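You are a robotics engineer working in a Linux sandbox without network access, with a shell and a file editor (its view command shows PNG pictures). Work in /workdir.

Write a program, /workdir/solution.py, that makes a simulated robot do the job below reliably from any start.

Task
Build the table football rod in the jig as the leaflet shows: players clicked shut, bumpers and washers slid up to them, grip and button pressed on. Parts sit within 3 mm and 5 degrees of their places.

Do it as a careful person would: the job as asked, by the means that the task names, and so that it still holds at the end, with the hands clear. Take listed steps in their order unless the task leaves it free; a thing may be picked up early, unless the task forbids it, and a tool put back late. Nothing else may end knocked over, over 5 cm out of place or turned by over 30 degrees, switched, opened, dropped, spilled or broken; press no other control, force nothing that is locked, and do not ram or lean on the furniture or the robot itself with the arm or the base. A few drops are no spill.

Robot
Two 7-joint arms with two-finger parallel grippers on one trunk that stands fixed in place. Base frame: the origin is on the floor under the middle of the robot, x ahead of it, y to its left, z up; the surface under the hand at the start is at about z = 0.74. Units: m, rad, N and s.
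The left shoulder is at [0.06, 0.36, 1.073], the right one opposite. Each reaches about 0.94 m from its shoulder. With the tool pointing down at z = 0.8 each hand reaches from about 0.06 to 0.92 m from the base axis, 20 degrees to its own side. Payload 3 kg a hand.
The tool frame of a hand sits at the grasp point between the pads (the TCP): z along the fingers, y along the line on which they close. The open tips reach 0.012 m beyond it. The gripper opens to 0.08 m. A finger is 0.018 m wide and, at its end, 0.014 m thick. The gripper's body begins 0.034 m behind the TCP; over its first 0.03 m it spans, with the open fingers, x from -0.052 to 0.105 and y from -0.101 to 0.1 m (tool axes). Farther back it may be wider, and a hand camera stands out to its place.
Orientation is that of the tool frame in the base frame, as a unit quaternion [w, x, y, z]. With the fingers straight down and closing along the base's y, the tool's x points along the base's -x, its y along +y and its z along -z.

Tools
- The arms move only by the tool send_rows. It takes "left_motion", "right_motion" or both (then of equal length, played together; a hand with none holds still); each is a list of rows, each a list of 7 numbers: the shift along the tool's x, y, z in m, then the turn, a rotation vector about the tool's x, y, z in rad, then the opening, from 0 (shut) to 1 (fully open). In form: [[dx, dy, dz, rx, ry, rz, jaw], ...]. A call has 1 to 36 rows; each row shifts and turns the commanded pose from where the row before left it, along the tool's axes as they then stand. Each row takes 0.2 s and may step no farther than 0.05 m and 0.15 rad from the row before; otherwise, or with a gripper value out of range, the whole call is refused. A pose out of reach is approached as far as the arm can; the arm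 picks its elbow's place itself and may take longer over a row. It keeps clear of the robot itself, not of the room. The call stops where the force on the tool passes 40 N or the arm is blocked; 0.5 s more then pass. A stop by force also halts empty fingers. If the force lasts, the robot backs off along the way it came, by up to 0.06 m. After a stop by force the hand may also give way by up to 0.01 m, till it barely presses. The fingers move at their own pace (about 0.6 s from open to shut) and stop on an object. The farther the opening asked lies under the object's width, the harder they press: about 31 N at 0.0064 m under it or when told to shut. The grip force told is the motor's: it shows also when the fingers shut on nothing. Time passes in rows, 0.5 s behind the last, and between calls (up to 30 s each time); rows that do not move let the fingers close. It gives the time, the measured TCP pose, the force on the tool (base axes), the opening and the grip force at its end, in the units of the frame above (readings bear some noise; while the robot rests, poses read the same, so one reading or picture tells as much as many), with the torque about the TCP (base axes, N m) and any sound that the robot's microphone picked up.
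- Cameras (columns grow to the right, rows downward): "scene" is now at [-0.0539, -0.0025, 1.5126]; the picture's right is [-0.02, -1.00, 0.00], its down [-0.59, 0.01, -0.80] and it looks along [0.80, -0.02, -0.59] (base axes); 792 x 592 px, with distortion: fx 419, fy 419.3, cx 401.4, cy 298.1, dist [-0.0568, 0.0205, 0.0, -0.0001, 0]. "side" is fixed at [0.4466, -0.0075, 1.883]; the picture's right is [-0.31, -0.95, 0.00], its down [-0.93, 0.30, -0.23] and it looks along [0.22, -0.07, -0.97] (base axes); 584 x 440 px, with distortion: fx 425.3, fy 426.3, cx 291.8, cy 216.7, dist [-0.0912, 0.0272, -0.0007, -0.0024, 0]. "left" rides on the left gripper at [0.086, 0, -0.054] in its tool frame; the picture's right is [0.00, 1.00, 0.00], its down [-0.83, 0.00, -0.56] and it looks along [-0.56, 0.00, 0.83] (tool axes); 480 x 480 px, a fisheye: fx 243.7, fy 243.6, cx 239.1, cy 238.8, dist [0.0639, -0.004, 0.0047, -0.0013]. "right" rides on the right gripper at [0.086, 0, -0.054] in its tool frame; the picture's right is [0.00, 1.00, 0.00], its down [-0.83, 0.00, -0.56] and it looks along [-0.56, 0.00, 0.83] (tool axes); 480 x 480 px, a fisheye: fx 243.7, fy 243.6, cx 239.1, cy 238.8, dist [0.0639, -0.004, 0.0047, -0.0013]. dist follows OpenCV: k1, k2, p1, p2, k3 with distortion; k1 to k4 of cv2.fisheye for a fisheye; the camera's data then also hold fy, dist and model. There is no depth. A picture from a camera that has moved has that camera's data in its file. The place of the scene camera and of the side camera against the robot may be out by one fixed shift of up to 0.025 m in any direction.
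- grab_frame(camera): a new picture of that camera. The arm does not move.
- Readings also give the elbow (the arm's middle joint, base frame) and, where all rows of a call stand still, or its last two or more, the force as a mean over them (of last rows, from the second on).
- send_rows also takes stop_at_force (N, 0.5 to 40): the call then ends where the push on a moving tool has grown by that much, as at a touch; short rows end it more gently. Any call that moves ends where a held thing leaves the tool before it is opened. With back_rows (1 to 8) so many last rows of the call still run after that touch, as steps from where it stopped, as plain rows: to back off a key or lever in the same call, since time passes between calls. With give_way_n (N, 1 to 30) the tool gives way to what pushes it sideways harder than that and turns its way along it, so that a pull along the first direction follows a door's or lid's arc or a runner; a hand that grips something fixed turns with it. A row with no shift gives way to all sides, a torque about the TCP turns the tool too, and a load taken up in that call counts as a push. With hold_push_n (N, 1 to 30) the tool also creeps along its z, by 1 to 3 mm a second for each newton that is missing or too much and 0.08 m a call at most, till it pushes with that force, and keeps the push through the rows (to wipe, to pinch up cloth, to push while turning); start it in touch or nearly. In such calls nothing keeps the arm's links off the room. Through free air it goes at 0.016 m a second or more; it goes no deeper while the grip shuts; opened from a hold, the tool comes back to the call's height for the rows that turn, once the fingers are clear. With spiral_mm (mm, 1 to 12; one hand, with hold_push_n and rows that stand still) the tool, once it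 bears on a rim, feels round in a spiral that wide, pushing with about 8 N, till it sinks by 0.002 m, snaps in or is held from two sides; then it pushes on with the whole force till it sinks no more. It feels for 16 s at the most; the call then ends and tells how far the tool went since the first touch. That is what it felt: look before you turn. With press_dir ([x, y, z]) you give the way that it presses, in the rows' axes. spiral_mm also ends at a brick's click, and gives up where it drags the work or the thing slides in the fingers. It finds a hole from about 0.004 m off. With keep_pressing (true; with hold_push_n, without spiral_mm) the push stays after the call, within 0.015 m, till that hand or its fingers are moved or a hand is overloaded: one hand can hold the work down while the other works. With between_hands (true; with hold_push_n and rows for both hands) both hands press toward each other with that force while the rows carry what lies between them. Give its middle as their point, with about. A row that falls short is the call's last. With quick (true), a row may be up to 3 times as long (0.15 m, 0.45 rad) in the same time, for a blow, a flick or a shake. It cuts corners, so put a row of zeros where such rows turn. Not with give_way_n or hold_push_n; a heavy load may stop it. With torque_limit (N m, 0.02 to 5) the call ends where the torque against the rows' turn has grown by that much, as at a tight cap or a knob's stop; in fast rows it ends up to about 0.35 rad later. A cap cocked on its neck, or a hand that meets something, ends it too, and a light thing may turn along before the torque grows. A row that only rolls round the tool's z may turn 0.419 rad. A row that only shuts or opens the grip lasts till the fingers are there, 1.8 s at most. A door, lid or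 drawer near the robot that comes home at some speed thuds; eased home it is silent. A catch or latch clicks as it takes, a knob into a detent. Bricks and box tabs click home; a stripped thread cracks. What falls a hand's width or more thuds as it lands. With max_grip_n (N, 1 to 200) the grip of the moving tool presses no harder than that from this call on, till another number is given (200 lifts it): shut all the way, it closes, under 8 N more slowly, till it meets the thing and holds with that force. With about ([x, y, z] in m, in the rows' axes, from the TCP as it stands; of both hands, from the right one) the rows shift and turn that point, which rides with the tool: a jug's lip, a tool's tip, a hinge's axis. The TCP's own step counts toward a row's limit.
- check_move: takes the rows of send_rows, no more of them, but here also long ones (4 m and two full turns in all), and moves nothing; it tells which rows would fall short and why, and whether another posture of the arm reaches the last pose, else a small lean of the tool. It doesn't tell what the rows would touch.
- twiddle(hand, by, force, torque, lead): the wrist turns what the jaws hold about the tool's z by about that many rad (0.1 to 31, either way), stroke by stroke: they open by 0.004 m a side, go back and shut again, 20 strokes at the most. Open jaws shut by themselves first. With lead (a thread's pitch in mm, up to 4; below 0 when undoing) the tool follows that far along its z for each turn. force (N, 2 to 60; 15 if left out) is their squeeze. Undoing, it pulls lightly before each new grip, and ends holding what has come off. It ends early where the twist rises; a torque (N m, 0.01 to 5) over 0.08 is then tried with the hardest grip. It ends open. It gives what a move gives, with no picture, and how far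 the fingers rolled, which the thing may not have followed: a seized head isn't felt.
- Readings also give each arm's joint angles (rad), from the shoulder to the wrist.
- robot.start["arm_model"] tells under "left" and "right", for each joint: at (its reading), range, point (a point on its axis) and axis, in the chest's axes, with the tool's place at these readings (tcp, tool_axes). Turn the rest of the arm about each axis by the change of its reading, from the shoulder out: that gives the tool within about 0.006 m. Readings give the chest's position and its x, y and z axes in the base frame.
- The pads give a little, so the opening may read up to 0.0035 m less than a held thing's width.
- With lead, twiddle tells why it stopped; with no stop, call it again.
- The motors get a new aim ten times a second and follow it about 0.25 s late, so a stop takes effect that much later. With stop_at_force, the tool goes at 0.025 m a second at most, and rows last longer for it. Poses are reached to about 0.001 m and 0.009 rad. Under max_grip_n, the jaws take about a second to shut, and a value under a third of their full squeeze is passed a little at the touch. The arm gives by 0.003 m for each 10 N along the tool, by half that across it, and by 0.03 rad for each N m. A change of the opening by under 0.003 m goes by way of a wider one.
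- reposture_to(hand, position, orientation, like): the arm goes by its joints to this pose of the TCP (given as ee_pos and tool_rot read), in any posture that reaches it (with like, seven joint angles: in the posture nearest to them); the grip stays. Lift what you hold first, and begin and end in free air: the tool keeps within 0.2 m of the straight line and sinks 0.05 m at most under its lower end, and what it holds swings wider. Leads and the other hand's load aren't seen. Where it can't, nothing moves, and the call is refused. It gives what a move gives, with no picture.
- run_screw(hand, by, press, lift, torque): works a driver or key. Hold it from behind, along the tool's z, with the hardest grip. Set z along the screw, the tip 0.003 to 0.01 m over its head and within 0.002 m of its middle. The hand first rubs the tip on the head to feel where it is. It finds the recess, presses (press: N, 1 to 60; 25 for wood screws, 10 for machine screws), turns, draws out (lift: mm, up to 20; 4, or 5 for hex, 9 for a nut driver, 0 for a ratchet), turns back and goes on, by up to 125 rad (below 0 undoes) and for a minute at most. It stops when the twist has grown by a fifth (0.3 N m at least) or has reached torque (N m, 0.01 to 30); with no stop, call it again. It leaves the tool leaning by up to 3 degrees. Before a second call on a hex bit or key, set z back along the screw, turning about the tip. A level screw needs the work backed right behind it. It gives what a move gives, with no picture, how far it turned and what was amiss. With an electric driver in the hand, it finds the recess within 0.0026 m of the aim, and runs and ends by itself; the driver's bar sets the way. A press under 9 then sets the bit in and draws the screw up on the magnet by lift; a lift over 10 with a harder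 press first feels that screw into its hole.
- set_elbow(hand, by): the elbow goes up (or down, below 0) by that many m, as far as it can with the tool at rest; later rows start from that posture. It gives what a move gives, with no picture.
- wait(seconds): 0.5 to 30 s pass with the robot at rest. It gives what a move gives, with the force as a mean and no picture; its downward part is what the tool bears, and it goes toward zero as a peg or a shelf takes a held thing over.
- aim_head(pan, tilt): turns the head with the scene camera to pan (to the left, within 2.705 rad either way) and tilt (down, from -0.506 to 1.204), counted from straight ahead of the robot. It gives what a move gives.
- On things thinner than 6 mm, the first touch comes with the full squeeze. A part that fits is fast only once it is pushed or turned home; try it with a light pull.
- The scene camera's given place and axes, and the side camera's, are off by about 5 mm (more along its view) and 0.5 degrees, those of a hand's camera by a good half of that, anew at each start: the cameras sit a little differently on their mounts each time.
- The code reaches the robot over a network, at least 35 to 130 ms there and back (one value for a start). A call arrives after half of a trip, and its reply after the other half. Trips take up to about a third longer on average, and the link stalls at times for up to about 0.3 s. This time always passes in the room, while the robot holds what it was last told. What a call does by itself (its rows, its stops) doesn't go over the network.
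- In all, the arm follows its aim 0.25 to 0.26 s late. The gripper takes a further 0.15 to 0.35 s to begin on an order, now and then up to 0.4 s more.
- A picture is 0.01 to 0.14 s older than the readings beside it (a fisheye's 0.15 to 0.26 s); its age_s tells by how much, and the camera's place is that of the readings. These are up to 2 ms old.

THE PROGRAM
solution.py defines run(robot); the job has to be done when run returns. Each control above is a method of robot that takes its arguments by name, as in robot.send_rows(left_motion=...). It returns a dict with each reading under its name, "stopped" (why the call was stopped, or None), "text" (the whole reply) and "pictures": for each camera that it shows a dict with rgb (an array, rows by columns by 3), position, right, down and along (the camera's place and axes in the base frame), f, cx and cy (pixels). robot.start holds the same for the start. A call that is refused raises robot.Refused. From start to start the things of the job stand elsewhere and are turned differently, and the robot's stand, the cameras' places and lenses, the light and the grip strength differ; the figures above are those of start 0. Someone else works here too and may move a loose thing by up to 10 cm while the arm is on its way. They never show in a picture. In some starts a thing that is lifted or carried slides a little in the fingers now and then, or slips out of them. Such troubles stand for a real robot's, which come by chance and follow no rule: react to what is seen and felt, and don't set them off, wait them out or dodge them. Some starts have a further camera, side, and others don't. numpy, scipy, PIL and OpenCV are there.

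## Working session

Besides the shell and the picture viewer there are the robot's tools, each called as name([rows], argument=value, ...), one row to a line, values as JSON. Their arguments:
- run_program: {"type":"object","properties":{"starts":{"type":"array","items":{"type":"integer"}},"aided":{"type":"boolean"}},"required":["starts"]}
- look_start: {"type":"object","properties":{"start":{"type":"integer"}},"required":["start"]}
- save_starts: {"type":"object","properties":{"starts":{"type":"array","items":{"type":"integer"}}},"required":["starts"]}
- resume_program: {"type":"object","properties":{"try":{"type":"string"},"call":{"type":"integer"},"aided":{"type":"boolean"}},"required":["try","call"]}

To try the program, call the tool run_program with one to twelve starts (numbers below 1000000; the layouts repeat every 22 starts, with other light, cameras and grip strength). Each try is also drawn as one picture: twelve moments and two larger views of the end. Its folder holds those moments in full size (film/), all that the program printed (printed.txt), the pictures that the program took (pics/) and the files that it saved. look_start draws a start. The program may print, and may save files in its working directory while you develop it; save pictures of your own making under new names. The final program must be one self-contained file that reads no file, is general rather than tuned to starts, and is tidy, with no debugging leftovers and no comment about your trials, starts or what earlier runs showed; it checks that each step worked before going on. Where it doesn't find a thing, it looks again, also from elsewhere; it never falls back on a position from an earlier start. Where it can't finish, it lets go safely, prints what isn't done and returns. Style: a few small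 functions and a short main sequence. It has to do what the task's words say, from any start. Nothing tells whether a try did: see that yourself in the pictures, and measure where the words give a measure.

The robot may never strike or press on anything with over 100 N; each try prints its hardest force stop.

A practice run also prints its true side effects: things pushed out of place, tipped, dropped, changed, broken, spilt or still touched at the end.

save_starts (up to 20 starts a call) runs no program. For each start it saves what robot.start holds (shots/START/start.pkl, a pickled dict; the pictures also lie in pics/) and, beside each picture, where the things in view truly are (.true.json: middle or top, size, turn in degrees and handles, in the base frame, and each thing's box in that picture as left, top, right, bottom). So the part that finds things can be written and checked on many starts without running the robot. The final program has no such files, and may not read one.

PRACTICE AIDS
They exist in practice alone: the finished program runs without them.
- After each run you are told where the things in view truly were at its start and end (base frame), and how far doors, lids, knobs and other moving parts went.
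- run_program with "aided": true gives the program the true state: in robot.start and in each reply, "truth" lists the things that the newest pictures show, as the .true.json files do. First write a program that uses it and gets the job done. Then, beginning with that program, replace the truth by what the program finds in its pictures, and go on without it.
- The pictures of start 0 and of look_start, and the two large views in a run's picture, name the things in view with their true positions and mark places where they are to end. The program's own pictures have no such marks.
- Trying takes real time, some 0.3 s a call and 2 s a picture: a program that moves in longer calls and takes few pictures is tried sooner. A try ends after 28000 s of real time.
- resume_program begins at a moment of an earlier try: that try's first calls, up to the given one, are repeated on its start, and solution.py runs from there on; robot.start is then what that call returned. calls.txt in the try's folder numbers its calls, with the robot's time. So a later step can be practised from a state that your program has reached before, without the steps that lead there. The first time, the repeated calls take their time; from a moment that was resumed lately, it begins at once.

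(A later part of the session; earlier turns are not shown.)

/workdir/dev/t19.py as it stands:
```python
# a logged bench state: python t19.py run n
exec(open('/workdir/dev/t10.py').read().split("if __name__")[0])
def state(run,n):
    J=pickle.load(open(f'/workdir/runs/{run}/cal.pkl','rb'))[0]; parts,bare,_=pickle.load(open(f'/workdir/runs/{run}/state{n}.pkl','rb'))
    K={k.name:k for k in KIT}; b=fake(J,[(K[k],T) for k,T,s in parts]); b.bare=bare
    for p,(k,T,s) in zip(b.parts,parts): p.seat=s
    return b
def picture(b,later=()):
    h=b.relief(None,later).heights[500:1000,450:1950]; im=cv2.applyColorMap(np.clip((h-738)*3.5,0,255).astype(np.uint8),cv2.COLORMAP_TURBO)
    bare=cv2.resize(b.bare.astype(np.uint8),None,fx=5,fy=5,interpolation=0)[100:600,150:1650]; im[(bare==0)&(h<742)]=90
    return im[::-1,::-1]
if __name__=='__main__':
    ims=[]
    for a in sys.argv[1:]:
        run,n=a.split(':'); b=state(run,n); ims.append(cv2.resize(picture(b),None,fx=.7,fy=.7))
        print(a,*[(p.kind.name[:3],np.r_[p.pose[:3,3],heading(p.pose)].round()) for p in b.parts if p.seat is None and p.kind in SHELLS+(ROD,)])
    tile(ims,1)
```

```bash
cd /workdir && cat src/a_motion.py src/d_plan.py
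```

```text
"""Builds the table football rod in its jig with two arms, guided by the hand cameras and by feel.

Lengths are in mm, angles in degrees and poses 4 x 4 matrices in the base frame.
"""
import functools
import itertools
from collections import namedtuple

import cv2
import numpy as np
from scipy.spatial.transform import Rotation

X, Y, Z = np.eye(3)


class Trouble(Exception):
    """A step did not work."""


# ---------------------------------------------------------------- poses

def pose(place=(0, 0, 0), turn=(0, 0, 0)):
    """The pose with this place and rotation vector."""
    T = np.eye(4)
    T[:3, :3], T[:3, 3] = Rotation.from_rotvec(np.radians(turn)).as_matrix(), place
    return T


def shift(x=0.0, y=0.0, z=0.0):
    return pose((x, y, z))


def spin(axis, degrees):
    return pose(turn=axis * degrees)


def raised(T, by):
    return shift(z=by) @ T


def inv(T):
    return np.linalg.inv(T)


def apply(T, points):
    return np.asarray(points) @ T[:3, :3].T + T[:3, 3]


def turn_of(T):
    return np.degrees(Rotation.from_matrix(T[:3, :3]).as_rotvec())


def moved(T, by, turn=(0, 0, 0)):
    """T shifted and turned about its own origin, both in base axes."""
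    return pose(T[:3, 3] + by, turn) @ pose(-T[:3, 3]) @ T


def heading(T):
    return np.degrees(np.arctan2(T[1, 0], T[0, 0]))


def wrap(degrees):
    return (degrees + 180) % 360 - 180


def norm(v):
    return np.linalg.norm(v, axis=-1)


def unit(v):
    return v / (norm(v)[..., None] + 1e-12)


def close(A, B, distance, angle):
    return norm((A - B)[:3, 3]) < distance and norm(turn_of(inv(A) @ B)) < angle


DOWN = spin(Y, 180)


def hand(x=0.0, y=0.0, z=0.0, yaw=0.0, lean=0.0):
    """A tool pose with the fingers down, turned by yaw and then leaning so that they point ahead."""
    return shift(x, y, z) @ spin(Y, -lean) @ spin(Z, yaw) @ DOWN


# ---------------------------------------------------------------- the arms

CAMERA = shift(86, 0, -54) @ spin(Y, -34.23) @ spin(Z, 90)


class Arm:
    """One arm: its last reading, its aim and opening, its camera's mount, its load and the load's pose in the hand."""

    def __init__(self, robot, name):
        self.robot, self.name, self.mount = robot, name, CAMERA
        self.side = 1 if name == 'left' else -1
        self.shoulder = 1000 * (np.array(robot.start['chest position']) + robot.start['arm_model'][name]['point'][0])
        self.load, self.held, self.snapped, self.popped, self.missed = None, None, False, False, []
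        self.read(robot.start)
        self.aim, self.opening = self.pose, self.width

    def read(self, reply):
        w, x, y, z = reply[self.name + '_tool_rot']
        turn = np.degrees(Rotation.from_quat([x, y, z, w]).as_rotvec())
        self.pose = pose(1000 * np.array(reply[self.name + '_ee_pos']), turn)
        self.force = np.array(reply[self.name + '_ft_force'])
        self.width = 1000 * reply[self.name + '_width']
        sounds = reply['text'].partition('heard:')[2].split('\n')[0]
        self.snapped = (self.snapped or 'snap' in sounds) and 'pop' not in sounds.rpartition('snap')[2]
        self.popped |= 'pop' in sounds
        self.reply = reply

    def unwind(self):
        """Goes back to the first posture where the upper arm has wound round, and leaves the tool where it is."""
        joints = self.name + '_joint angles'
        if abs(self.reply[joints][2]) > 1.1:
            self.read(self.robot.reposture_to(hand=self.name, position=self.reply[self.name + '_ee_pos'],
                                              orientation=self.reply[self.name + '_tool_rot'], like=self.robot.start[joints]))
            self.aim = self.pose

    def mid_yaw(self, T):
        """The yaw at which the last wrist joint stands in the middle of its range."""
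        out = T[:3, 3] - 207 * T[:3, 2] - self.shoulder
        return np.degrees(np.arctan2(out[1], out[0])) - 45 * self.side

    def split(self, T):
        """A tool pose as place, lean (a level rotation vector) and yaw within the wrist's range."""
        axis = np.cross(-Z, T[:3, 2])
        lean = unit(axis) * np.degrees(np.arctan2(norm(axis), -T[2, 2]))
        middle = self.mid_yaw(T)
        return np.r_[T[:3, 3], lean, middle + wrap(heading(pose(turn=-lean) @ T @ DOWN) - middle)]

    def stretch(self, T):
        """How far the wrist is from the shoulder at this tool pose."""
        out = T[:3, 3] - 207 * T[:3, 2] - self.shoulder
        along = out @ T[:3, 2]
        return np.hypot(along, norm(out - along * T[:3, 2]) - 88)

    def reaches(self, T):
        return self.stretch(T) < 714 and abs(self.split(T)[6] - self.mid_yaw(T)) < 155

    def strain(self, T):
        """The cost of a pose near the end of the arm's reach, or near one that it has fallen short of."""
        return max(self.stretch(T) - 680, 0) / 15 + 10 * sum(close(T, missed, 150, 25) for missed in self.missed)


def leg(starts, goals, step):
    """Poses along straight lines, equally many for each arm."""
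    ends = {arm: (arm.split(starts[arm]), arm.split(goal)) for arm, goal in goals.items()}
    rows = max(max(norm(b[:3] - a[:3]) / step, (norm(b[3:6] - a[3:6]) + abs(b[6] - a[6])) / 8) for a, b in ends.values())
    return {arm: [pose(s[:3], s[3:6]) @ spin(Z, s[6]) @ DOWN for s in np.linspace(a, b, int(rows) + 2)[1:]]
            for arm, (a, b) in ends.items()}


def play(paths, **options):
    """Sends each arm through its list of poses. Returns why it stopped early, or None."""
    for first in range(0, len(next(iter(paths.values()))), 36):
        motion = {}
        for arm, path in paths.items():
            rows = motion[arm.name + '_motion'] = []
            for T in path[first:first + 36]:
                step, arm.aim = inv(arm.aim) @ T, T
                rows.append([*(step[:3, 3] / 1000).tolist(), *np.radians(turn_of(step)).tolist(), min(arm.opening / 80, 1.0)])
        reply = arm.robot.send_rows(**motion, **options)
        cut = reply['stopped'] or ('out of reach' if 'out of reach' in reply['text'] else None)
        for arm, path in paths.items():
            arm.read(reply)
            if cut == 'out of reach':
                arm.missed.append(path[-1])
            if cut or 'hold_push_n' in options:
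                arm.aim = arm.pose
        if cut:
            return cut
    return None


def move(*stages, step=40, rest=0, **options):
    """Moves through stages, each a dict of arm: pose, then stands still for some rows."""
    paths = {arm: [arm.aim] for arm in stages[0]}
    for goals in stages:
        for arm, poses in leg({arm: path[-1] for arm, path in paths.items()}, goals, step).items():
            paths[arm] += poses + poses[-1:]
    return play({arm: path[1:] + path[-1:] * rest for arm, path in paths.items()}, **options)


def go(*stages, **options):
    """A move that has to get to its end."""
    cut = move(*stages, **options)
    if cut:
        raise Trouble(cut)


def towards(goals, gain=1.0):
    """The aims that make up for so much of the way from the measured poses to the goals."""
    return {arm: moved(arm.aim, gain * (goal - arm.pose)[:3, 3], gain * turn_of(goal @ inv(arm.pose))) for arm, goal in goals.items()}


def settle(goals, within=0.6):
    """Corrects the aims until the measured poses are within so many mm and degrees of the goals."""
    for gain in 1.0, 0.6, 0.5:
        if not all(close(arm.pose, goal, within, within) for arm, goal in goals.items()):
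            go(towards(goals, gain))


def creep(goals, way, force, stride=4, step=1):
    """Comes to the goals along a straight way, correcting the aims at every stride. Returns whether the tools bore on something."""
    for share in np.linspace(1, 0, int(np.ceil(norm(way) / stride)) + 1):
        poses = {arm: moved(goal, -share * way) for arm, goal in goals.items()}
        if all(move(towards(poses), step=step, stop_at_force=force) for _ in range(2)):
            return True
    return False


def set_jaws(arms, opening):
    """Opens or shuts the fingers and waits for them."""
    for arm in arms:
        arm.opening = opening
    return play({arm: [arm.aim] * 6 for arm in arms})


# ---------------------------------------------------------------- room for the gripper

FIXTURES = [((-100, -235, -53), (52, 235, -41)), ((-189, -200, -53), (-151, 200, -45)), ((82, -272, -53), (108, 272, -41)),
            *(((82, y - 10, -53), (108, y + 10, -14)) for y in (-256, 256)), *(((-92, y - 19, -53), (41, y + 19, -13)) for y in (-170, 0, 170))]


def patch(xs, ys, zs, spacing=4):
    """Points on a slope that spans xs and runs from (ys[0], zs[0]) to (ys[1], zs[1])."""
    count = int(np.hypot(ys[1] - ys[0], zs[1] - zs[0]) / spacing) + 2
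    return np.array([(x, y, z) for x in np.linspace(*xs, int((xs[1] - xs[0]) / spacing) + 2)
                     for y, z in zip(np.linspace(*ys, count), np.linspace(*zs, count))])


FINGER = np.vstack([patch((-9.5, 9.5), ys, zs) for ys, zs in (((0, 14), (12, 12)), ((14, 21), (12, -12)), ((21, 31), (-12, -28)))])
PALM = np.vstack([patch((-23, 23), (-102, 102), (-33, -33), 6), patch((-34, 34), (-102, 102), (-42, -42), 8),
                  patch((-54, 106), (-40, 40), (-43, -43), 8)])


@functools.lru_cache
def gripper(opening):
    """Points on the underside of the gripper, in the tool frame."""
    finger = FINGER + Y * opening / 2
    return np.vstack([finger, finger * [1, -1, 1], PALM])


def underside(kind, margin=0.0):
    (x0, y0, _), (x1, y1, _) = kind.low - margin, kind.high + margin
    return patch((x0, x1), (y0, y1), (kind.low[2],) * 2, 6)


class Relief:
    """The height of the table from its front edge on, the fixtures and some parts (kind, pose), with a margin round each."""

    def __init__(self, jig, parts=(), front=0):
        self.table = jig[2, 3] - 53
        self.heights = np.full((1200, 2400), self.table, np.float32)
        self.heights[:front] = 0
        blocks = [(jig, low, high) for low, high in FIXTURES] + [(T, kind.low, kind.high) for kind, T in parts]
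        for box in sorted(itertools.starmap(corners, blocks), key=lambda box: box[:, 2].max()):
            hull = cv2.convexHull(np.round(box[:, 1::-1] + [1200, 0]).astype(np.int32))
            cv2.fillConvexPoly(self.heights, hull, box[:, 2].max())
            cv2.polylines(self.heights, [hull], True, box[:, 2].max(), 2)

    def overlap(self, points):
        """By how much these points would have to rise to be clear."""
        x, y = np.clip(points[:, :2] + [0.5, 1200.5], 0, [1199, 2399]).astype(int).T
        return (self.heights[x, y] - points[:, 2]).max()

    def admits(self, arm, tool, opening):
        """Whether the arm reaches this pose and the gripper can come straight down to it."""
        return tool[2, 2] < 0.05 and self.overlap(apply(tool, gripper(opening))) < 0.5 and arm.reaches(tool)


# ---------------------------------------------------------------- ways to hold and move a part

Grasp = namedtuple('Grasp', 'cost tool width opening seats')
Hop = namedtuple('Hop', 'cost arm grasp start end')


def pinches(tips, width, cost):
    """Grasps with the fingertips at a pose, closing along its y. Only those that cost nothing extra can seat the part."""
    return [Grasp(cost + abs(tilt) / 10 + yaw / 180 + (16 - room) / 4, tips @ hand(0, 0, abs(tilt) / 6, yaw, tilt) @ shift(z=-12), width,
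                  width + room, cost == 0) for room in (16, 8) for yaw in (0, 180) for tilt in (0, 12, -12, 24, -24)]


def shell_grasps(seating):
    """Across the torso at the place that leaves room in the jig, or elsewhere to move the shell."""
    places = (seating, 34, 0), (-34, 28, 3), (6, 34, 4), (-78, 22, 6)
    return [grasp for x, width, cost in places for grasp in pinches(shift(x, 0, -5.2), width, cost)]


def round_grasps(along, above, width):
    """Across the axis, high enough to keep the fingertips off the rails of the tray."""
    return [Grasp(2 * (yaw < 0) + abs(pitch) / 5, shift(y=along) @ spin(X, pitch) @ hand(0, 0, above, yaw), width, 46, True)
            for yaw in (90, -90) for pitch in (0, 7, -7)]


def stray_grasps(width, alongs, flat_depth=None, thickness=None):
    """For a round part that has left the tray: across it as it lies on its side or flat, or by its faces."""
    places = [(shift(0, along, -2) @ spin(Z, 90), width) for along in alongs]
    places += [(shift(y=-flat_depth) @ spin(X, -90) @ spin(Z, 90), width)] if flat_depth is not None else []
    places += [(np.eye(4), thickness)] if thickness else []
    return [grasp for tips, size in places for grasp in pinches(tips, size, 6)]


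GRASPS = {PEGGED: shell_grasps(-12), STRIPED: shell_grasps(-19.5),
          BUMPER: round_grasps(0, 5.3, 30) + stray_grasps(30, [0], -1, 24), WASHER: round_grasps(0, 5.3, 30) + stray_grasps(30, [0], 2.3, 7),
          GRIP: round_grasps(15, 5.8, 29) + stray_grasps(29, [0, -33, 33]), BUTTON: round_grasps(-6.5, 7.5, 26) + stray_grasps(26, [0], 4)}
PRESSES = [Grasp(lean / 10, hand(-10, 0, 6.5 + lean / 6, yaw, lean) @ shift(z=-12), 0, 0, False) for lean in (0, 12, 24) for yaw in (0, 90, -90)]
ROLLS = [spin(Y, roll) for roll in (0, -5, 5, -9, 9, -14, 14, -20, 20)]


def symmetries(kind, T):
    """The turns that leave a part, lying as it does, the same to the gripper."""
    if abs(T[2, 1]) > 0.7:
        return [spin(Y, roll) for roll in range(0, 360, 45)]
    return [spin(Z, turn) for turn in ((0, 180) if kind in RINGS else (0,))]


def holds(relief, ways, kind, path, turns=(np.eye(4),)):
    """The hops, cheapest first, of those ways (arm, grasp) that have room all along a part's path. Round parts may be rolled."""
    rolls, found = ROLLS[:1] if kind in SHELLS else ROLLS, []
    for arm, grasp in ways:
        hops = []
        for (k, roll), turn in itertools.product(enumerate(rolls), turns):
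            poses = [T @ turn @ roll for T in path]
            cost = grasp.cost + k / 4 + arm.strain(poses[-1] @ grasp.tool)
            if all(cost < hop.cost for hop in hops) and all(relief.admits(arm, T @ grasp.tool, grasp.opening) for T in poses):
                hops = [Hop(cost, arm, grasp, poses[0], poses[-1])]
        found += hops
    return sorted(found, key=lambda hop: hop.cost)


def cheapest(takes, puts):
    """The best hop that takes a part and puts it down with one arm and one grasp, or None."""
    hops = [put._replace(cost=take.cost + put.cost, start=take.start) for take in takes for put in puts
            if take.arm is put.arm and take.grasp is put.grasp]
    return min(hops, key=lambda hop: hop.cost, default=None)


def free_spots(bench, relief, kind, T, goal):
    """Places on the bare table where a part could lie, as (detour, pose), the shortest detour first."""
    spots, foot = [], underside(kind, 10)
    for x, y, turn in itertools.product(range(535, 800, 10), range(-720, 721, 40), range(0, 360, 45)):
        spot = pose((x, y, relief.table - kind.low[2]), Z * turn)
        if relief.overlap(apply(spot, foot)) < 1 and bench.is_bare(apply(spot, foot)):
            spots.append((norm((spot - T)[:3, 3]) + norm((spot - goal)[:3, 3]), spot))
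    return sorted(spots, key=lambda spot: spot[0])


def relay(bench, relief, kind, takes, puts):
    """The best hop to a place on the table from which one of the hops puts can be made, or None."""
    best, (ways_in, ways_out) = None, ([(arm, hop.grasp) for arm in bench.arms for hop in [h for h in hops if h.arm is arm][:4]]
                                       for hops in (takes, puts))
    for detour, spot in free_spots(bench, relief, kind, takes[0].start, puts[0].end):
        if best and 2 * (takes[0].cost + puts[0].cost) + detour / 100 > best.cost:
            break
        first = cheapest(takes, holds(relief, ways_in, kind, [spot]))
        second = first and cheapest(holds(relief, ways_out, kind, [spot]), puts)
        if second and (not best or first.cost + second.cost + detour / 100 < best.cost):
            best = first._replace(cost=first.cost + second.cost + detour / 100)
    return best


def drag(bench, relief, kind, T):
    """A hop on which the shut fingers press on a shell and slide it to where it can be gripped, or None."""
    presses = [Grasp(0, inv(T) @ hand(*apply(T, (x, 0, 6.5 + lean / 5)), yaw, lean) @ shift(z=-12), 0, 0, False)
               for lean in (0, 12) for x in (-10, -34, 8) for yaw in (0, 90, -90, 45, -45)]
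    body = underside(kind)[abs(underside(kind)[:, 1]) < 12]
    for distance, turn in itertools.product(range(30, 181, 30), heading(T) + np.arange(0, 360, 15)):
        path = [moved(T, d * spin(Z, turn)[:3, 0]) for d in np.linspace(0, distance, 7)]
        if max(relief.overlap(apply(P, body)) for P in path[1:]) < 3 and bench.is_bare(apply(path[-1], body)):
            if any(hop.cost < 2 for hop in holds(relief, itertools.product(bench.arms, GRASPS[kind][:10]), kind, path[-1:])):
                for press, arm in itertools.product(presses, bench.arms):
                    if all(relief.admits(arm, P @ press.tool, 0) for P in path):
                        return Hop(0, arm, press, T, path[-1])
    return None


def route(bench, part, path, later=()):
    """The next hop that brings a part towards the path into its seat, and whether it is the last.

    later are parts (kind, pose) that will be in the way by the time it is seated.
    """
    kind, now, then = part.kind, bench.relief(part), bench.relief(part, later)
    if kind in SHELLS and then.overlap(apply(path[-1], underside(kind))) > 10:
        raise Trouble(f'something lies in the seat of the {kind.name}')
    ways, turns = list(itertools.product(bench.arms, GRASPS[kind])), symmetries(kind, part.pose)
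    puts = holds(then, [(arm, grasp) for arm, grasp in ways if grasp.seats], kind, path)
    last = cheapest(holds(then, [(hop.arm, hop.grasp) for hop in puts], kind, [part.pose], turns), puts)
    if last:
        return last, True
    takes = holds(now, ways, kind, [part.pose], turns)
    hop = takes and puts and relay(bench, then, kind, takes, puts) or kind in SHELLS and drag(bench, now, kind, part.pose)
    if not hop:
        raise Trouble(f'there is no room to handle the {kind.name}')
    return hop, False
```

```bash
cd /workdir && cat src/b_vision.py; cat dev/log.py dev/x_drop3.py dev/show.sh dev/sum.py
```

```text
# ---------------------------------------------------------------- pictures

RED, DARK, WHITE, BROWN, YELLOW, BLUE = range(6)
ANY = -1


def likeness(rgb):
    """How much a pixel looks like each of the colours; a step of 1 is a clear edge."""
    r, g, b = np.moveaxis(rgb + 10, -1, 0)
    top, low = np.maximum(np.maximum(r, g), b), np.minimum(np.minimum(r, g), b)
    return np.stack([np.minimum((2 * r - 2.6 * g + 0.6 * b) / (r + g), 0.8) / 0.22, -np.log(top) / 0.25,
                     low / top / 0.14 + np.log(top) / 0.6, (r - g) / (r + g) / 0.05, (g - b) / (g + b) / 0.15], -1)


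def contrasts(inner, outer):
    """How clearly each of the colours ends between two pixels, and last how clearly they differ at all."""
    return np.dstack([likeness(inner) - likeness(outer), norm(np.log((inner + 10) / (outer + 10))) / 0.3])


def shades(rgb, light):
    """How surely each pixel has each of the colours, from 0 to 1."""
    r, g, b = np.moveaxis(rgb + 10, -1, 0)
    redder, greener, bright = (r - g) / (r + g), (g - b) / (g + b), rgb.max(-1) / light
    lit = (bright - 0.4) / 0.2
    return np.clip([(redder - 0.2) / 0.2, 1 - lit, np.minimum((0.1 - np.hypot(redder + 0.02, greener)) / 0.04, lit - 0.7),
                    np.minimum((0.09 - abs(redder - 0.18)) / 0.04, greener / 0.1), np.minimum(greener / 0.1 - 2.5, (0.2 - redder) / 0.05),
                    np.minimum(-(redder + greener) / 0.05 - 2, lit + 0.5)], 0, 1)


def balanced(rgb):
    """A picture without its colour cast, judged by the blue of the table."""
    table = rgb[shades(rgb, 1)[BLUE] > 0.9]
    return rgb * np.float32([0.74, 1, 1.265] / np.median(table / table[:, 1:2].clip(1), 0)) if len(table) > 10000 else rgb


class View:
    """A picture from a hand camera, with the tool pose at which it was taken."""

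    def __init__(self, arm):
        picture = arm.robot.grab_frame(camera=arm.name)['pictures'][arm.name]
        self.arm, self.width = arm, arm.width
        self.rgb = balanced(np.asarray(picture['rgb'], np.float32))
        self.light = np.percentile(self.rgb.max(2), 75)
        self.focal, self.centre = np.array([picture['f'], picture['fy']]), np.array([picture['cx'], picture['cy']])
        self.lens = np.r_[picture['dist'][::-1], 1]
        axes = Rotation.from_matrix(np.transpose([picture[name] for name in ('right', 'down', 'along')])).as_matrix()
        self.tool = arm.pose.copy()
        self.tool[:3, :3] = axes @ CAMERA[:3, :3].T

    @property
    def camera(self):
        return self.tool @ self.arm.mount

    def project(self, points):
        """The pixels of points given in the camera's frame."""
        angle = np.arctan2(norm(points[..., :2]), points[..., 2])
        return unit(points[..., :2]) * (angle * np.polyval(self.lens, angle ** 2))[..., None] * self.focal + self.centre

    def on_level(self, pixels, z):
        """The points at height z that these pixels show."""
        flat = (pixels - self.centre) / self.focal
        angle = norm(flat)
        for _ in range(10):
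            angle = norm(flat) / np.polyval(self.lens, angle ** 2)
        rays = np.c_[unit(flat) * np.sin(angle)[:, None], np.cos(angle)] @ self.camera[:3, :3].T
        return self.camera[:3, 3] + rays * ((z - self.camera[2, 3]) / np.minimum(rays[:, 2], -0.05))[:, None]

    def shows(self, points):
        """Which points are near, in the picture, and hidden neither by the fingers nor by the gripper's body."""
        local, eye = apply(inv(self.tool), points), self.arm.mount[:3, 3]
        seen = apply(inv(self.arm.mount), local)
        clear = (norm(seen) < 450) & (unit(seen)[..., 2] > 0.47) & (abs(self.project(seen) - self.rgb.shape[0] / 2) < 232).all(-1)
        for x, low, inner in (27, -35, 0), (10, 11, self.width / 2 + 1.5), (-10, 11, self.width / 2 + 1.5):
            passing = eye + (local - eye) * ((eye[0] - x) / np.maximum(eye[0] - local[..., 0], 1e-6))[..., None]
            clear &= (local[..., 0] > x) | (passing[..., 2] > low) | (abs(passing[..., 1]) < inner)
        return clear

    def sample(self, pixels):
        return cv2.remap(self.rgb, pixels.astype(np.float32), None, cv2.INTER_LINEAR)

    def shades_at(self, points):
        """The shades at a two-dimensional array of points; none where they are hidden."""
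        return shades(self.sample(self.project(apply(inv(self.camera), points))), self.light) * self.shows(points)

    def edges(self, outline, T):
        """The visible edge points of an outline at pose T: in the camera's frame, as pixels, their normals, colours."""
        to_camera = inv(self.camera) @ T
        edge = outline(inv(to_camera)[:3, 3])
        edge = edge[self.shows(apply(T, edge[:, :3]))]
        points = apply(to_camera, edge[:, :3])
        pixels = self.project(points)
        along, out = (self.project(apply(to_camera, edge[:, :3] + 0.1 * edge[:, k:k + 3])) - pixels for k in (3, 6))
        normals = unit(along[:, ::-1] * [1, -1])
        return points, pixels, normals * np.sign((normals * out).sum(1))[:, None], edge[:, 9].astype(int)

    def misses(self, pixels, normals, colours, reach):
        """How many pixels outward the picture's edges lie, and where there is an edge at all."""
        steps, rows = np.arange(-reach - 2.5, reach + 2.6, 0.5), np.arange(len(pixels))
        lines = pixels[:, None] + steps[:, None] * normals[:, None]
        rgb = sum(self.sample(lines + k * (normals[:, ::-1] * [1, -1])[:, None]) for k in (-1, 0, 1)) / 3
        drops = contrasts(rgb[:, 2:-8], rgb[:, 8:-2])[rows, :, colours]
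        best = np.argmax(drops * (1 - 0.4 * abs(steps[5:-5]) / reach), 1)
        window = rgb[rows[:, None], best[:, None] + np.arange(11)]
        slope = np.maximum((np.diff(window, axis=1) * (window[:, 9] - window[:, 1])[:, None]).sum(2), 0) ** 2 + 1e-6
        return steps[best] + slope @ (0.25 + 0.5 * np.arange(10)) / slope.sum(1), drops[rows, best] > 1


def fit(outline, views, guess, slack, reaches=(6, 4, 2, 2), axes=np.eye(3), calibrate=()):
    """Moves a pose until its outline lies on the pictures' edges. Returns it, and the share of the outline found.

    slack tells how far the guess may be off along and about the axes. The camera mounts of the arms to calibrate move too.
    """
    T, stiffness = guess, 1 / np.r_[slack, [4, 4, 4, 0.5, 0.5, 0.5] * len(calibrate)] ** 2
    for reach in reaches:
        rows, count = [np.zeros((0, len(stiffness) + 1))], 0
        for view in views:
            points, pixels, normals, colours = view.edges(outline, T)
            if len(points):
                miss, found = view.misses(pixels, normals, colours, reach)
                slope = ((view.project(points[:, None] + 0.01 * np.eye(3)) - pixels[:, None]) * normals[:, None]).sum(2) * 100
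                along, levers = slope @ view.camera[:3, :3].T @ axes, (apply(view.camera, points) - T[:3, 3]) @ axes
                mounts = [np.c_[-slope, np.radians(np.cross(slope, points))] * (arm is view.arm) for arm in calibrate]
                rows.append(np.column_stack([miss, along, np.radians(np.cross(levers, along)), *mounts])[found])
                count += len(points)
        misses, slopes, step = np.vstack(rows)[:, 0], np.vstack(rows)[:, 1:], 0 * stiffness
        remounts = [np.r_[D[:3, 3], turn_of(D)] for D in (inv(CAMERA) @ arm.mount for arm in calibrate)]
        strayed = np.concatenate([(T - guess)[:3, 3] @ axes, turn_of(T @ inv(guess)) @ axes, *remounts])
        for scale in reach * np.array([0.6, 0.4, 0.25, 0.18, 0.18]):
            weighted = slopes.T / (scale ** 2 + (misses - slopes @ step) ** 2) / 4
            step = np.linalg.solve(weighted @ slopes + np.diag(stiffness), weighted @ misses - stiffness * strayed)
        T = moved(T, axes @ step[:3], axes @ step[3:6])
        for arm, change in zip(calibrate, step[6:].reshape(-1, 2, 3)):
            arm.mount = arm.mount @ pose(*change)
    return T, np.sum(abs(misses - slopes @ step) < 1) / max(count, 15)


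# ---------------------------------------------------------------- outlines

def edge(points, along, out, colour):
    """Rows of point, direction, direction away from the colour, and colour."""
    return np.c_[points, np.broadcast_to(along, points.shape), np.broadcast_to(out, points.shape), [colour] * len(points)]


def line(a, b, out, colour, spacing=2.5):
    a, b = np.array(a, float), np.array(b, float)
    return edge(np.linspace(a, b, int(norm(b - a) / spacing) + 3)[1:-1], unit(b - a), out, colour)


RAYS = np.array([[np.cos(a), 0, np.sin(a)] for a in np.radians(np.arange(5, 360, 10))])


def band(eye, y, radius, out, colour):
    """The visible half of a colour's border round the y axis."""
    return edge(RAYS * radius + Y * y, np.cross(RAYS, Y), out * Y, colour)[RAYS @ unit(eye - Y * y) > 0.3]


def flanks(eye, y0, y1, radius, colour):
    """The two straight borders of a cylinder along the y axis."""
    towards, spread = np.arctan2(eye[2], eye[0]), np.arccos(min(radius / np.hypot(eye[0], eye[2]), 1))
    outs = [np.array([np.cos(a), 0, np.sin(a)]) for a in (towards - spread, towards + spread)]
    return np.vstack([line(out * radius + Y * y0, out * radius + Y * y1, out, colour, 3) for out in outs])


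def drum(eye, half, radius, rounding, colour):
    """The silhouette of a cylinder along the y axis, with rounded rims."""
    lines = [flanks(eye, rounding - half, half - rounding, radius, colour)]
    for out in -Y, Y:
        centres = RAYS * (radius - rounding) + out * (half - rounding)
        across, along = ((eye - centres) * RAYS).sum(1), (eye - centres) @ out
        normals = unit(abs(along)[:, None] * RAYS + abs(across)[:, None] * out)
        lines.append(edge(centres + rounding * normals, np.cross(RAYS, Y), normals, colour)[across * along < 0])
    return np.vstack(lines)


def jig_outline(eye):
    """The dark figures on the floors of the three nests, from the rod's axis over the middle one."""
    head = RAYS[::2][:, [0, 2, 1]]
    figure = [edge(head * 10.65 + X * 29.4, np.cross(head, Z), head, DARK), line((15.6, -8, 0), (15.6, 8, 0), X, DARK)]
    for side in (-1, 1):
        for x0, x1, half in (-79, -68.6, 9.3), (-68.6, -44, 7.65), (-42, -24.15, 12.35), (-24.15, 15.6, 15.05):
            figure.append(line((x0, side * half, 0), (x1, side * half, 0), side * Y, DARK, 3.5))
        figure.append(line((-44, side * 7.65, 0), (-44, side * 12.35, 0), -X, DARK))
    figures = np.vstack([np.vstack(figure) + np.r_[0, y, -13, np.zeros(7)] for y in (-170, 0, 170)])
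    return figures[abs(figures[:, 1] - eye[1]) < 2 * eye[2] + 30]


def shell_outline(eye, back):
    """Half a player, head along x, from the middle of its thickness at the groove. back is +1 if its back is up."""
    seen = np.array([eye[0], eye[1], back * eye[2] + 6.5])

    def border(axis, out, wall, span, thick, colour, joint=0.0):
        """The silhouette of a wall that is sharp at the mating face (depth 0) and rounded at the back."""
        section = [(0, joint), (0, thick - 2.5), (0.75, thick - 0.75), (2.5, thick)] if seen[2] > 0 or not joint else [(0, 0)]
        inset, depth = max(section, key=lambda c: (out * (wall - seen[axis]) - c[0]) / (abs(seen[2] - c[1]) + 1e-6))
        ends = [np.r_[np.roll([wall - out * inset, along], axis), back * (depth - 6.5)] for along in span]
        return line(*ends, out * np.eye(3)[axis], colour)

    lines = [border(0, -1, -85.8, (-8, 8), 12.6, DARK), border(0, 1, -70, (-7, 7), 12.6, DARK, 6.5),
             border(0, -1, -44, (-7, 7), 12.6, WHITE, 8), border(0, 1, -24, (-11, 11), 12.6, WHITE, 10)]
    for side in (-1, 1):
        lines.append(border(0, 1, 16, (9 * side, 15 * side), 13, RED))
        for span, half, thick, colour in (((-84, -72), 11, 12.6, DARK), ((-67, -47), 9, 8.7, RED), ((-42, -26), 14, 12.6, WHITE),
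                                          ((-23, -8), 16.9, 13, RED), ((8, 15), 16.9, 13, RED)):
            lines.append(border(1, side, side * half, span, thick, colour))
    return np.vstack(lines)


def pegged_outline(eye):
    return shell_outline(eye, -1)


def stripes_outline(eye):
    """The stripes on the shirt, unless they are seen at too flat an angle."""
    stripes = [line((-19, y + 2.2 * side, 6.4), (11, y + 2.2 * side, 6.4), side * Y, WHITE, 6) for y in (-8, 0, 8) for side in (-1, 1)]
    ends = [line((x, y - 1, 6.4), (x, y + 1, 6.4), out * X, WHITE) for y in (-8, 0, 8) for x, out in ((-21.1, -1), (13.4, 1))]
    return np.vstack(stripes + ends)[:None if eye[2] > 0.6 * norm(eye[:2]) else 0]


def striped_outline(eye):
    return np.vstack([shell_outline(eye, 1), stripes_outline(eye)])


def bumper_outline(eye):
    return drum(eye, 12, 15, 1.5, DARK)


def washer_outline(eye):
    """The washer's silhouette, and the gap that is seen through its bore."""
    bore = [edge(RAYS * 7.6 + Y * y, np.cross(RAYS, Y), -RAYS, ANY)[RAYS @ eye * eye[1] * y > (eye[0] ** 2 + eye[2] ** 2) / 2]
            for y in (-2, 2)]
    return np.vstack([drum(eye, 3.5, 15, 1.5, ANY)] + bore)


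def grip_outline(eye):
    """The grip, with its rings and its bore towards +y."""
    rings = [band(eye, y + out, 14.4, out, DARK) for y in (24.1, 30, 35.9) for out in (-1, 1)]
    return np.vstack([drum(eye, 48, 14.5, 1, BROWN)] + rings)


def button_outline(eye):
    """The button's head, with the stem towards +y."""
    return drum(eye, 6, 13.3, 1.5, RED)


def rod_outline(eye):
    """The rod's yellow band, from its middle; the rod runs along +y."""
    return np.vstack([flanks(eye, -19, 19, 6.8, YELLOW), band(eye, -20.25, 6.8, -1, YELLOW), band(eye, 20.25, 6.8, 1, YELLOW)])



# ---- debug layer (not part of the final program)
import pickle, time as _time
np.set_printoptions(precision=1, suppress=True, linewidth=200)
DBG = False
_views, _log, _calls, _t0 = [0], open('log.txt', 'w'), [0], _time.time()
def vec(T): return np.r_[T[:3, 3], turn_of(T)]
def log(*a): print(*a, file=_log, flush=True)
_print = print
def print(*a, **k):
    _print(*a, **k)
    if 'file' not in k: log('##', *a)
_view_init = View.__init__
class _Cam:
    def __init__(self, robot): self.robot = robot
    def grab_frame(self, camera):
        self.reply = self.robot.grab_frame(camera=camera); return self.reply
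_truth = [None]
def _logged_view(self, arm):
    robot = arm.robot; arm.robot = cam = _Cam(robot)
    _view_init(self, arm); arm.robot = robot; _calls[0] += 1
    pic = dict(cam.reply['pictures'][arm.name])
    for k in (arm.name + '_ee_pos', arm.name + '_tool_rot', arm.name + '_width'): pic[k] = arm.reply[k]
    pic['truth'], pic['hand'], pic['mount'], pic['held'] = cam.reply.get('truth'), arm.name, arm.mount, arm.held
    self.name, self.truth = f'v{_views[0]:03d}', pic['truth']; _views[0] += 1
    pic['rgb'] = cv2.imencode('.png', np.asarray(pic['rgb']))[1]
    pickle.dump(pic, open(self.name + '.pkl', 'wb'))
View.__init__ = _logged_view
_play = play
def play(paths, **o):
    cut = _play(paths, **o); _calls[0] += (len(next(iter(paths.values()))) + 35) // 36
    for a in paths:
        heard = a.reply['text'].partition('heard:')[2].split('\n')[0]
        if cut == 'out of reach': log('   q', a.name[0], np.degrees(a.reply[a.name + '_joint angles']).round(), [l[:200] for l in a.reply['text'].split('\n') if 'out of reach' in l and a.name in l])
        if cut or heard or 'hold_push_n' in o:
            log(f'   c{_calls[0]} t{a.reply["time_s"]:.0f}', a.name[0], a.pose[:3, 3], f'w{a.width:.1f} F', a.force, {k[:6]: v for k, v in o.items() if k != 'press_dir'}, ('STOP' if 'as much as was asked' in cut else cut[:260]) if cut else '', heard[:60])
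    return cut
def _err(kind, T, view):
    if not view.truth: return ''
    c = apply(T, (kind.low + kind.high) / 2); m = [t for t in view.truth if kind.name.split()[0] in t['name']]
    if not m: return 'no truth'
    m = min(m, key=lambda t: norm(np.array(t['centre']) * 1000 - c)); e = c - np.array(m['centre']) * 1000; e[2] += 2.5 * (kind is PEGGED)
    return f'err {e} ' + (f'{wrap(heading(T) - m["yaw"] - 90):.1f}' if kind in SHELLS else '') + f' tilt {m.get("tilt")}'
_refit, _search, _in_search = refit, search, [0]
def refit(kind, views, guess, slack, axes=np.eye(3)):
    T, q = _refit(kind, views, guess, slack, axes)
    if not _in_search[0]:
        log('  fit', kind.name[:6], [v.name for v in views], f'q{q:.2f}', T[:3, 3], 'd', np.r_[(T - guess)[:3, 3] @ axes, turn_of(T @ inv(guess)) @ axes], _err(kind, T, views[-1]))
        pickle.dump((kind.name, [v.name for v in views], guess, slack, axes, T, q), open('fits.pkl', 'ab'))
    return T, q
def search(kind, views, table, count, known=()):
    _in_search[0] = 1; F = _search(kind, views, table, count, known); _in_search[0] = 0
    if count: log('  search', kind.name[:6], views[0].name, len(views), len(F), '/', count, *[np.r_[T[:3, 3], heading(T)].round() for T in F])
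    return F
_verify = verify
def verify(*a):
    was = _in_search[0]; _in_search[0] = 1; r = _verify(*a); _in_search[0] = was; return r
_route, _last = route, [None]
def route(bench, part, path, later=()):
    hop, last = _route(bench, part, path, later); _last[0] = hop, last; return hop, last
def _wrap(name, before=None, after=None):
    f = globals()[name]
    def g(*a, **k):
        if before: before(*a, **k)
        r = f(*a, **k)
        if after: after(r, *a, **k)
        return r
    globals()[name] = g
def _hop(*a):
    if _last[0]:
        h, last = _last[0]; log('  hop', h.arm.name, 'last' if last else 'via', f'cost {h.cost:.1f} open {h.grasp.opening}', h.arm.split(h.start @ h.grasp.tool).round(), '->', h.arm.split(h.end @ h.grasp.tool).round())
_wrap('take', _hop); _wrap('slide', _hop)
_wrap('thread', None, lambda r, a, e, d: log(f'  thread {r}', (inv(e) @ a.pose @ a.held)[:3, 3], f'of {d:.1f}'))
_wrap('creep', None, lambda r, g, way, *a: [log(f'   creep c{_calls[0]}', arm.name[0], way, r, 'off', (arm.pose - T)[:3, 3], f'w{arm.width:.1f} F', arm.force) for arm, T in g.items()])
_wrap('lower', None, lambda r, *a: log(f'  gap {r:.1f}'))
_wrap('persist', lambda b, what, *a: log(f'== {what} (call {_calls[0]}, real {_time.time() - _t0:.0f}s)', *[np.degrees(x.reply[x.name + '_joint angles']).round().astype(int) for x in b.arms]))
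_wrap('leaflet', lambda b: (log('jig', vec(b.jig), *[vec(inv(CAMERA) @ a.mount) for a in b.arms]), pickle.dump((b.jig, {a.name: a.mount for a in b.arms}), open('cal.pkl', 'wb'))))
_unwind = Arm.unwind
def _logged_unwind(a):
    q = np.degrees(a.reply[a.name + '_joint angles']).round(); _unwind(a)
    if abs(q[2]) > 63: _calls[0] += 1; log('## unwound', a.name, q, np.degrees(a.reply[a.name + '_joint angles']).round(), a.pose[:3, 3])
Arm.unwind = _logged_unwind
_dumps = [0]
def _dump(b, *a):
    pickle.dump(([(p.kind.name, p.pose, p.seat) for p in b.parts], b.bare, [v.name for v in b.views]), open(f'state{_dumps[0]}.pkl', 'wb')); log(f'  state{_dumps[0]}'); _dumps[0] += 1
_wrap('recover', _dump)

# ---- practice only: lets go of some loads in mid-carry
_rng, _todrop = [None], []
_glide = Bench.glide
def _dropping_glide(bench, goals):
    arm = next(iter(goals))
    if arm.load and arm.load.kind in _todrop and norm((goals[arm] - arm.aim)[:2, 3]) > 30 and _rng[0].random() < (1 if arm.load.kind is ROD else 0.6):
        _todrop.remove(arm.load.kind); share = _rng[0].uniform(0.05, 0.95); rise = 0
        for a, path in leg({a: a.aim for a in goals}, goals, 15).items():
            points = np.vstack([gripper(a.width), apply(a.held, underside(a.load.kind))])
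            rise = max(rise, bench.relief().overlap(np.vstack([apply(T, points) for T in [a.aim] + path])) + 15)
        paths = {a: [a.aim] for a in goals}
        for G in {a: raised(a.aim, rise) for a in goals}, {a: raised(g, rise) for a, g in goals.items()}, goals:
            for a, poses in leg({a: p[-1] for a, p in paths.items()}, G, 40).items(): paths[a] += poses + poses[-1:]
        n = len(paths[arm]) - 1; first = min(max(int(share * n) - 2, 0), 30); motion = {}
        droppers = [list(goals)[_rng[0].integers(len(goals))]]
        for a in goals:
            rows = motion[a.name + '_motion'] = []
            for k, T in enumerate(paths[a][1:first + 5]):
                step, a.aim = inv(a.aim) @ T, T
                rows.append([*(step[:3, 3] / 1000).tolist(), *np.radians(turn_of(step)).tolist(), (a.width + 8) / 80 if k >= first and a in droppers else 0.0])
        reply = arm.robot.send_rows(**motion); _calls[0] += 1
        for a in goals: a.read(reply); a.aim = a.pose
        log('## inject drop', arm.load.kind.name, f'row {first} of {n}', droppers[0].name, droppers[0].pose[:3, 3])
        set_jaws(droppers, 0)
        raise Trouble('injected drop')
    return _glide(bench, goals)
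Bench.glide = _dropping_glide
_leaflet = leaflet
def leaflet(b): return _leaflet(b)[:8]
_run = run
def run(robot):
    _rng[0] = np.random.default_rng(int(abs(robot.start['left_ee_pos'][1]) * 1e4))
    _todrop[:] = [PEGGED, STRIPED, STRIPED, PEGGED if _rng[0].random() < 0.5 else PEGGED]
    _run(robot)
#!/bin/sh
# show.sh run "step" nlines
sed -n "/== $2/,\$p" /workdir/runs/$1/log.txt | grep -v "search.* \([0-9]\) / \1" | sed "s/stopped in row [0-9]* (\w* hand): //; s/; the commanded.*goal//; s/the commanded pose is now the measured one//; s/ tilt 90//; s/it sank and bears again, or is held from two sides/SANK/; s/'//g; s/  */ /g; s/\[ /[/g" | cut -c1-${4:-170} | head -${3:-20}
# short summary of runs: python sum.py 020
import sys,glob,re,pickle,numpy as np
for d in sorted(glob.glob(f'/workdir/runs/{sys.argv[1]}_*')):
    L=open(d+'/log.txt').read().split('\n'); out=[]; step=''; lifted=False
    for l in L:
        if l.startswith('=='): step=l[3:].split(' (')[0]; real=l.split('real ')[1].split(')')[0]
        if l.startswith('  hop'): lifted=True
        m=re.match(r"  fit (\w+) \['v\d+'\] q(\S+) .*? d \[(.*?)\]",l)
        if m and lifted:
            d6=np.array(m[3].split(),float); lifted=False
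            if abs(d6[:3]).max()>2.2 or abs(d6[4])>3.6: out.append(f'{step}: SLID {d6[[0,2,4]]} q{m[2]}')
        if l.startswith('   c') and ('thud' in l or 'left the tool' in l): out.append(f'{step}: DROP {l.split()[0]}')
        if l.startswith('   c') and 'pop' in l: out.append(f'{step}: POP {l.split()[0]}')
        if 'spiral' in l: out.append(f'{step}: spiral')
        if l.startswith('  thread False') or 'unwound' in l: out.append(f'{step}: {l.strip()[:14]}')
        if '40 N' in l and l.startswith('   c'): out.append(f'{step}: 40N {l.split()[0]}')
    print(d[14:],real,'|',' | '.join(out))
```

```bash
cd /workdir && grep -n "^==\|^##\|state\|search pegged" runs/030_start10/log.txt | cut -c1-190 | head -40; echo; cat dev/t31.py; echo; sh dev/show.sh 030_start3 "left striped" 60 200
```

```text
1:== survey (call 0, real 0s) [  5 -25   5 144   2  61   8] [ 18   6   5 107  -1  67  23]
3:  search pegged v000 4 3 / 3 [641. 153. 745. 172.] [732. 329. 745. 113.] [580.   8. 745.  95.]
11:== right pegged shell (call 28, real 85s) [-19  17   0 107   0  56 -19] [  10   62   24   61  -28   57 -144]
22:== middle pegged shell (call 56, real 145s) [ 5 50  0 76  0 55  5] [-13  17  -6 108   2  56 -20]
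36:## inject drop pegged shell row 9 of 13 right [ 796.9 -126.9  823. ]
37:## middle pegged shell: injected drop
38:  state0
39:  search pegged v024 8 2 / 2 [580.   8. 747.  95.] [799.  -5. 764.  -7.]
59:## inject drop pegged shell row 3 of 17 right [660.  -62.5 816.5]
60:## middle pegged shell: injected drop
61:  state1
62:  search pegged v037 4 2 / 2 [599. -24. 745.  94.] [ 810. -300.  787.    0.]
79:== left pegged shell (call 187, real 475s) [17 57  1 62 -1 61 18] [-22  17   3 107  -1  56 -18]
95:== room for the rod (call 221, real 529s) [ -9  17 -11 107   4  56 -21] [   4   62   33   63  -42   54 -137]
96:== rod (call 221, real 530s) [ -9  17 -11 107   4  56 -21] [   4   62   33   63  -42   54 -137]
110:## rod: the rod does not lie in the shells
111:  state2
123:## rod: the fingers did not close on the rod
124:  state3
133:## rod: the rod is not where it was
134:  state4
143:## rod: the rod is not where it was
144:  state5
153:## rod: the rod is not where it was
154:  state6
163:## rod: the rod is not where it was
164:  state7
165:== parking (call 340, real 949s) [ -4  42  19  79 -18  51 -71] [-33  47  44  83 -38  55 -71]
166:## Not done: rod, right striped shell, middle striped shell, left striped shell

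# offline search + planning after a drop: run:state:firstview:count
exec(open("/workdir/dev/t19.py").read().rsplit("if __name__",1)[0])
from multiprocessing import Pool
import time
def err(kind,T,truth):
    c=apply(T,(kind.low+kind.high)/2); m=min([t for t in truth if kind.name.split()[0] in t['name']],key=lambda t:norm(np.array(t['centre'])*1000-c))
    return f"{kind.name[:2]}{norm(c+Z*2.5*(kind is PEGGED)-np.array(m['centre'])*1000):.0f}"+(f"(tilt {np.degrees(np.arccos(min(T[2,2],1))):.0f}/{m.get('tilt')})" if kind in SHELLS and (m.get('tilt') or T[2,2]<.9999 or T[2,3]>750) else '')
def one(a):
    run,n,k,c=a.split(':'); J,m=pickle.load(open(f'/workdir/runs/{run}/cal.pkl','rb'))
    for h in m: ARMS[h].mount=m[h]
    b=state(run,n); b.views=news(run,range(int(k),int(k)+int(c))); t=time.time(); b.take_stock(); tr=truth_of(b.views)
    out=f'{a} {len(b.parts)} {time.time()-t:.0f}s '+' '.join(err(p.kind,p.pose,tr) for p in b.parts if p.seat is None and p.kind in SHELLS)
    for p in b.parts:
        if p.seat is None and p.kind in SHELLS and p.pose[2,3]>749:
            seat=b.jig@shift(0,0 if sum(q.seat is not None and q.kind is p.kind for q in b.parts)<2 else 170,-6.5 if p.kind is PEGGED else 6.5)
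            try:
                for _ in range(4):
                    h,last=route(b,p,[seat]); out+=' '+desc(h,last); p.pose=h.end
                    if last: break
            except Trouble as e: out+=' '+str(e)
    return out
with Pool(2) as P: print(*P.map(one,sys.argv[1:],1),sep='\n')

== left striped shell (call 333, real 937s) [14 55 6 64 -5 62 20] [-26 17 7 107 -2 56 -18]
 fit stripe [v086] q0.99 [795.8 -492.2 746.2] d [0.8 -0.2 -0.8 -0.1 -0.4 -0.1] err [0.3 -0.4 -0.9] 0.2 tilt 0
 fit stripe [v086, v087] q0.93 [795.6 -492.2 746.4] d [0.3 0.2 -0.6 0. -0.3 -0. ] err [0.2 -0.5 -0.7] 0.2 tilt 0
 hop right last cost 4.4 open 50 [777. -504. 756. 6. -10. 0. 32.] -> [788. 40. 809. 0. -12. 0. 0.]
 creep c342 r [-0. -0. -25.] False off [-0.6 -0.2 0.2] w50.0 F [0.8 -0.1 0.2]
 c345 t687 r [783.3 -327. 858.6] w34.4 F [-0.6 -3.1 -2.2] {} the force on the tool passed its limit at 44 N (the readings are from after the stop); pop
## left striped shell: the force on the tool passed its limit at 44 N (the readings are from after the stop); 
 state4
 c352 t698 r [776.3 -504.5 756.2] w33.6 F [-0.5 0. -0.1] {stop_a: 5} STOP 
 c353 t699 r [776. -504.5 756.1] w33.3 F [1.2 -0.1 0.6] {stop_a: 5} STOP 
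 creep c353 r [-0. -0. -20.] True off [-0.1 -0. 4.6] w33.3 F [1.2 -0.1 0.6]
 gap 0.6
 fit stripe [v092] q0.98 [800.1 -492.6 746.4] d [0. 0.5 -0.5 -0.1 -0.4 0. ] err [0. 0.2 -0.7] -0.2 tilt 0
 fit stripe [v092, v093] q0.95 [800. -492.5 746.4] d [0.2 0.1 -0.5 0.1 -0.3 -0. ] err [-0. 0.2 -0.7] -0.2 tilt 0
 hop right last cost 4.4 open 50 [780. -502. 756. 5. -11. 0. 24.] -> [788. 40. 809. 0. -12. 0. 0.]
 creep c372 r [-0. -0. -25.] False off [-0.3 -0.1 0.9] w49.4 F [-0.2 0.1 -0.4]
 fit stripe [v094] q0.76 [811.9 39.6 831.6] d [0.4 0.1 0.2 -0. -0.7 -0. ] err [-0.1 0.6 0.4] 0.1 tilt 0
 c383 t755 r [788.3 40.4 811.6] w33.2 F [0.9 -0.1 0.6] {stop_a: 5} STOP 
 c384 t757 r [788.3 40.1 811.5] w33.2 F [0.5 -0.5 -0.2] {stop_a: 5} STOP 
 creep c384 r [-0. -0. -20.] True off [0.4 -0. 6.7] w33.2 F [0.5 -0.5 -0.2]
 gap 2.7
 c385 t774 r [791. 39.9 810.2] w33.2 F [-1.5 -1.1 8.3] {hold_p: 10, spiral: 3} 
 fit stripe [v095, v096] q0.80 [812.7 40.4 800.2] d [2.8 0.2 0.2 -0.2 3.2 0.9] err [-0.3 0.1 -0.5] -0.1 tilt 3
 fit stripe [v097, v098] q0.84 [812.9 40.3 799.8] d [3. -0. -0.2 -0.8 3.1 1. ] err [-0.1 -0.1 -0.9] -0.0 tilt 3
 creep c400 l [-0. -0. -16.] False off [1.2 -0.1 9.2] w0.2 F [-1.2 1.8 15. ]
## left striped shell: a player does not shut
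 state5
 fit stripe [v107, v108] q0.81 [812. 40.6 800.1] d [2.1 0.4 0.1 -2.5 2.2 0.3] err [-0. -0.5 -1. ] 0.3 tilt 3
 c426 t866 l [798.2 40.1 822.3] w0.0 F [0.1 0.8 1.9] {stop_a: 12} STOP 
 c427 t868 l [798.3 39.7 822.2] w0.0 F [0. -0.5 1.5] {stop_a: 12} STOP 
 creep c427 l [-0. -0. -16.] True off [0.9 -0.5 10. ] w0.0 F [0. -0.5 1.5]
== right striped shell (call 428, real 1215s) [-10 16 -9 109 3 55 -20] [23 58 3 65 -10 46 30]
 fit stripe [v109, v110] q0.13 [807.9 -302.3 797.9] d [-2.2 -2.6 -2. 0.1 -1.2 -0.1] err [18.9 -83.3 36.4] 40.9 tilt 180
## right striped shell: a striped shell has come off
 state6
 search stripe v111 4 0 / 1
 search stripe v111 12 0 / 1
## right striped shell: no striped shell is to be seen
 state7
 search stripe v123 4 0 / 1
 search stripe v123 12 0 / 1
## right striped shell: no striped shell is to be seen
 state8
 search stripe v135 4 0 / 1
 search stripe v135 12 0 / 1
## right striped shell: no striped shell is to be seen
 state9
 search stripe v147 4 0 / 1
 search stripe v147 12 0 / 1
## right striped shell: no striped shell is to be seen
 state10
 search stripe v159 4 0 / 1
 search stripe v159 12 0 / 1
## right striped shell: no striped shell is to be seen
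 state11
== parking (call 540, real 2294s) [11 12 -7 124 2 44 3] [-7 49 41 74 -32 69 -114]
## Not done: right striped shell, middle striped shell, left striped shell
```

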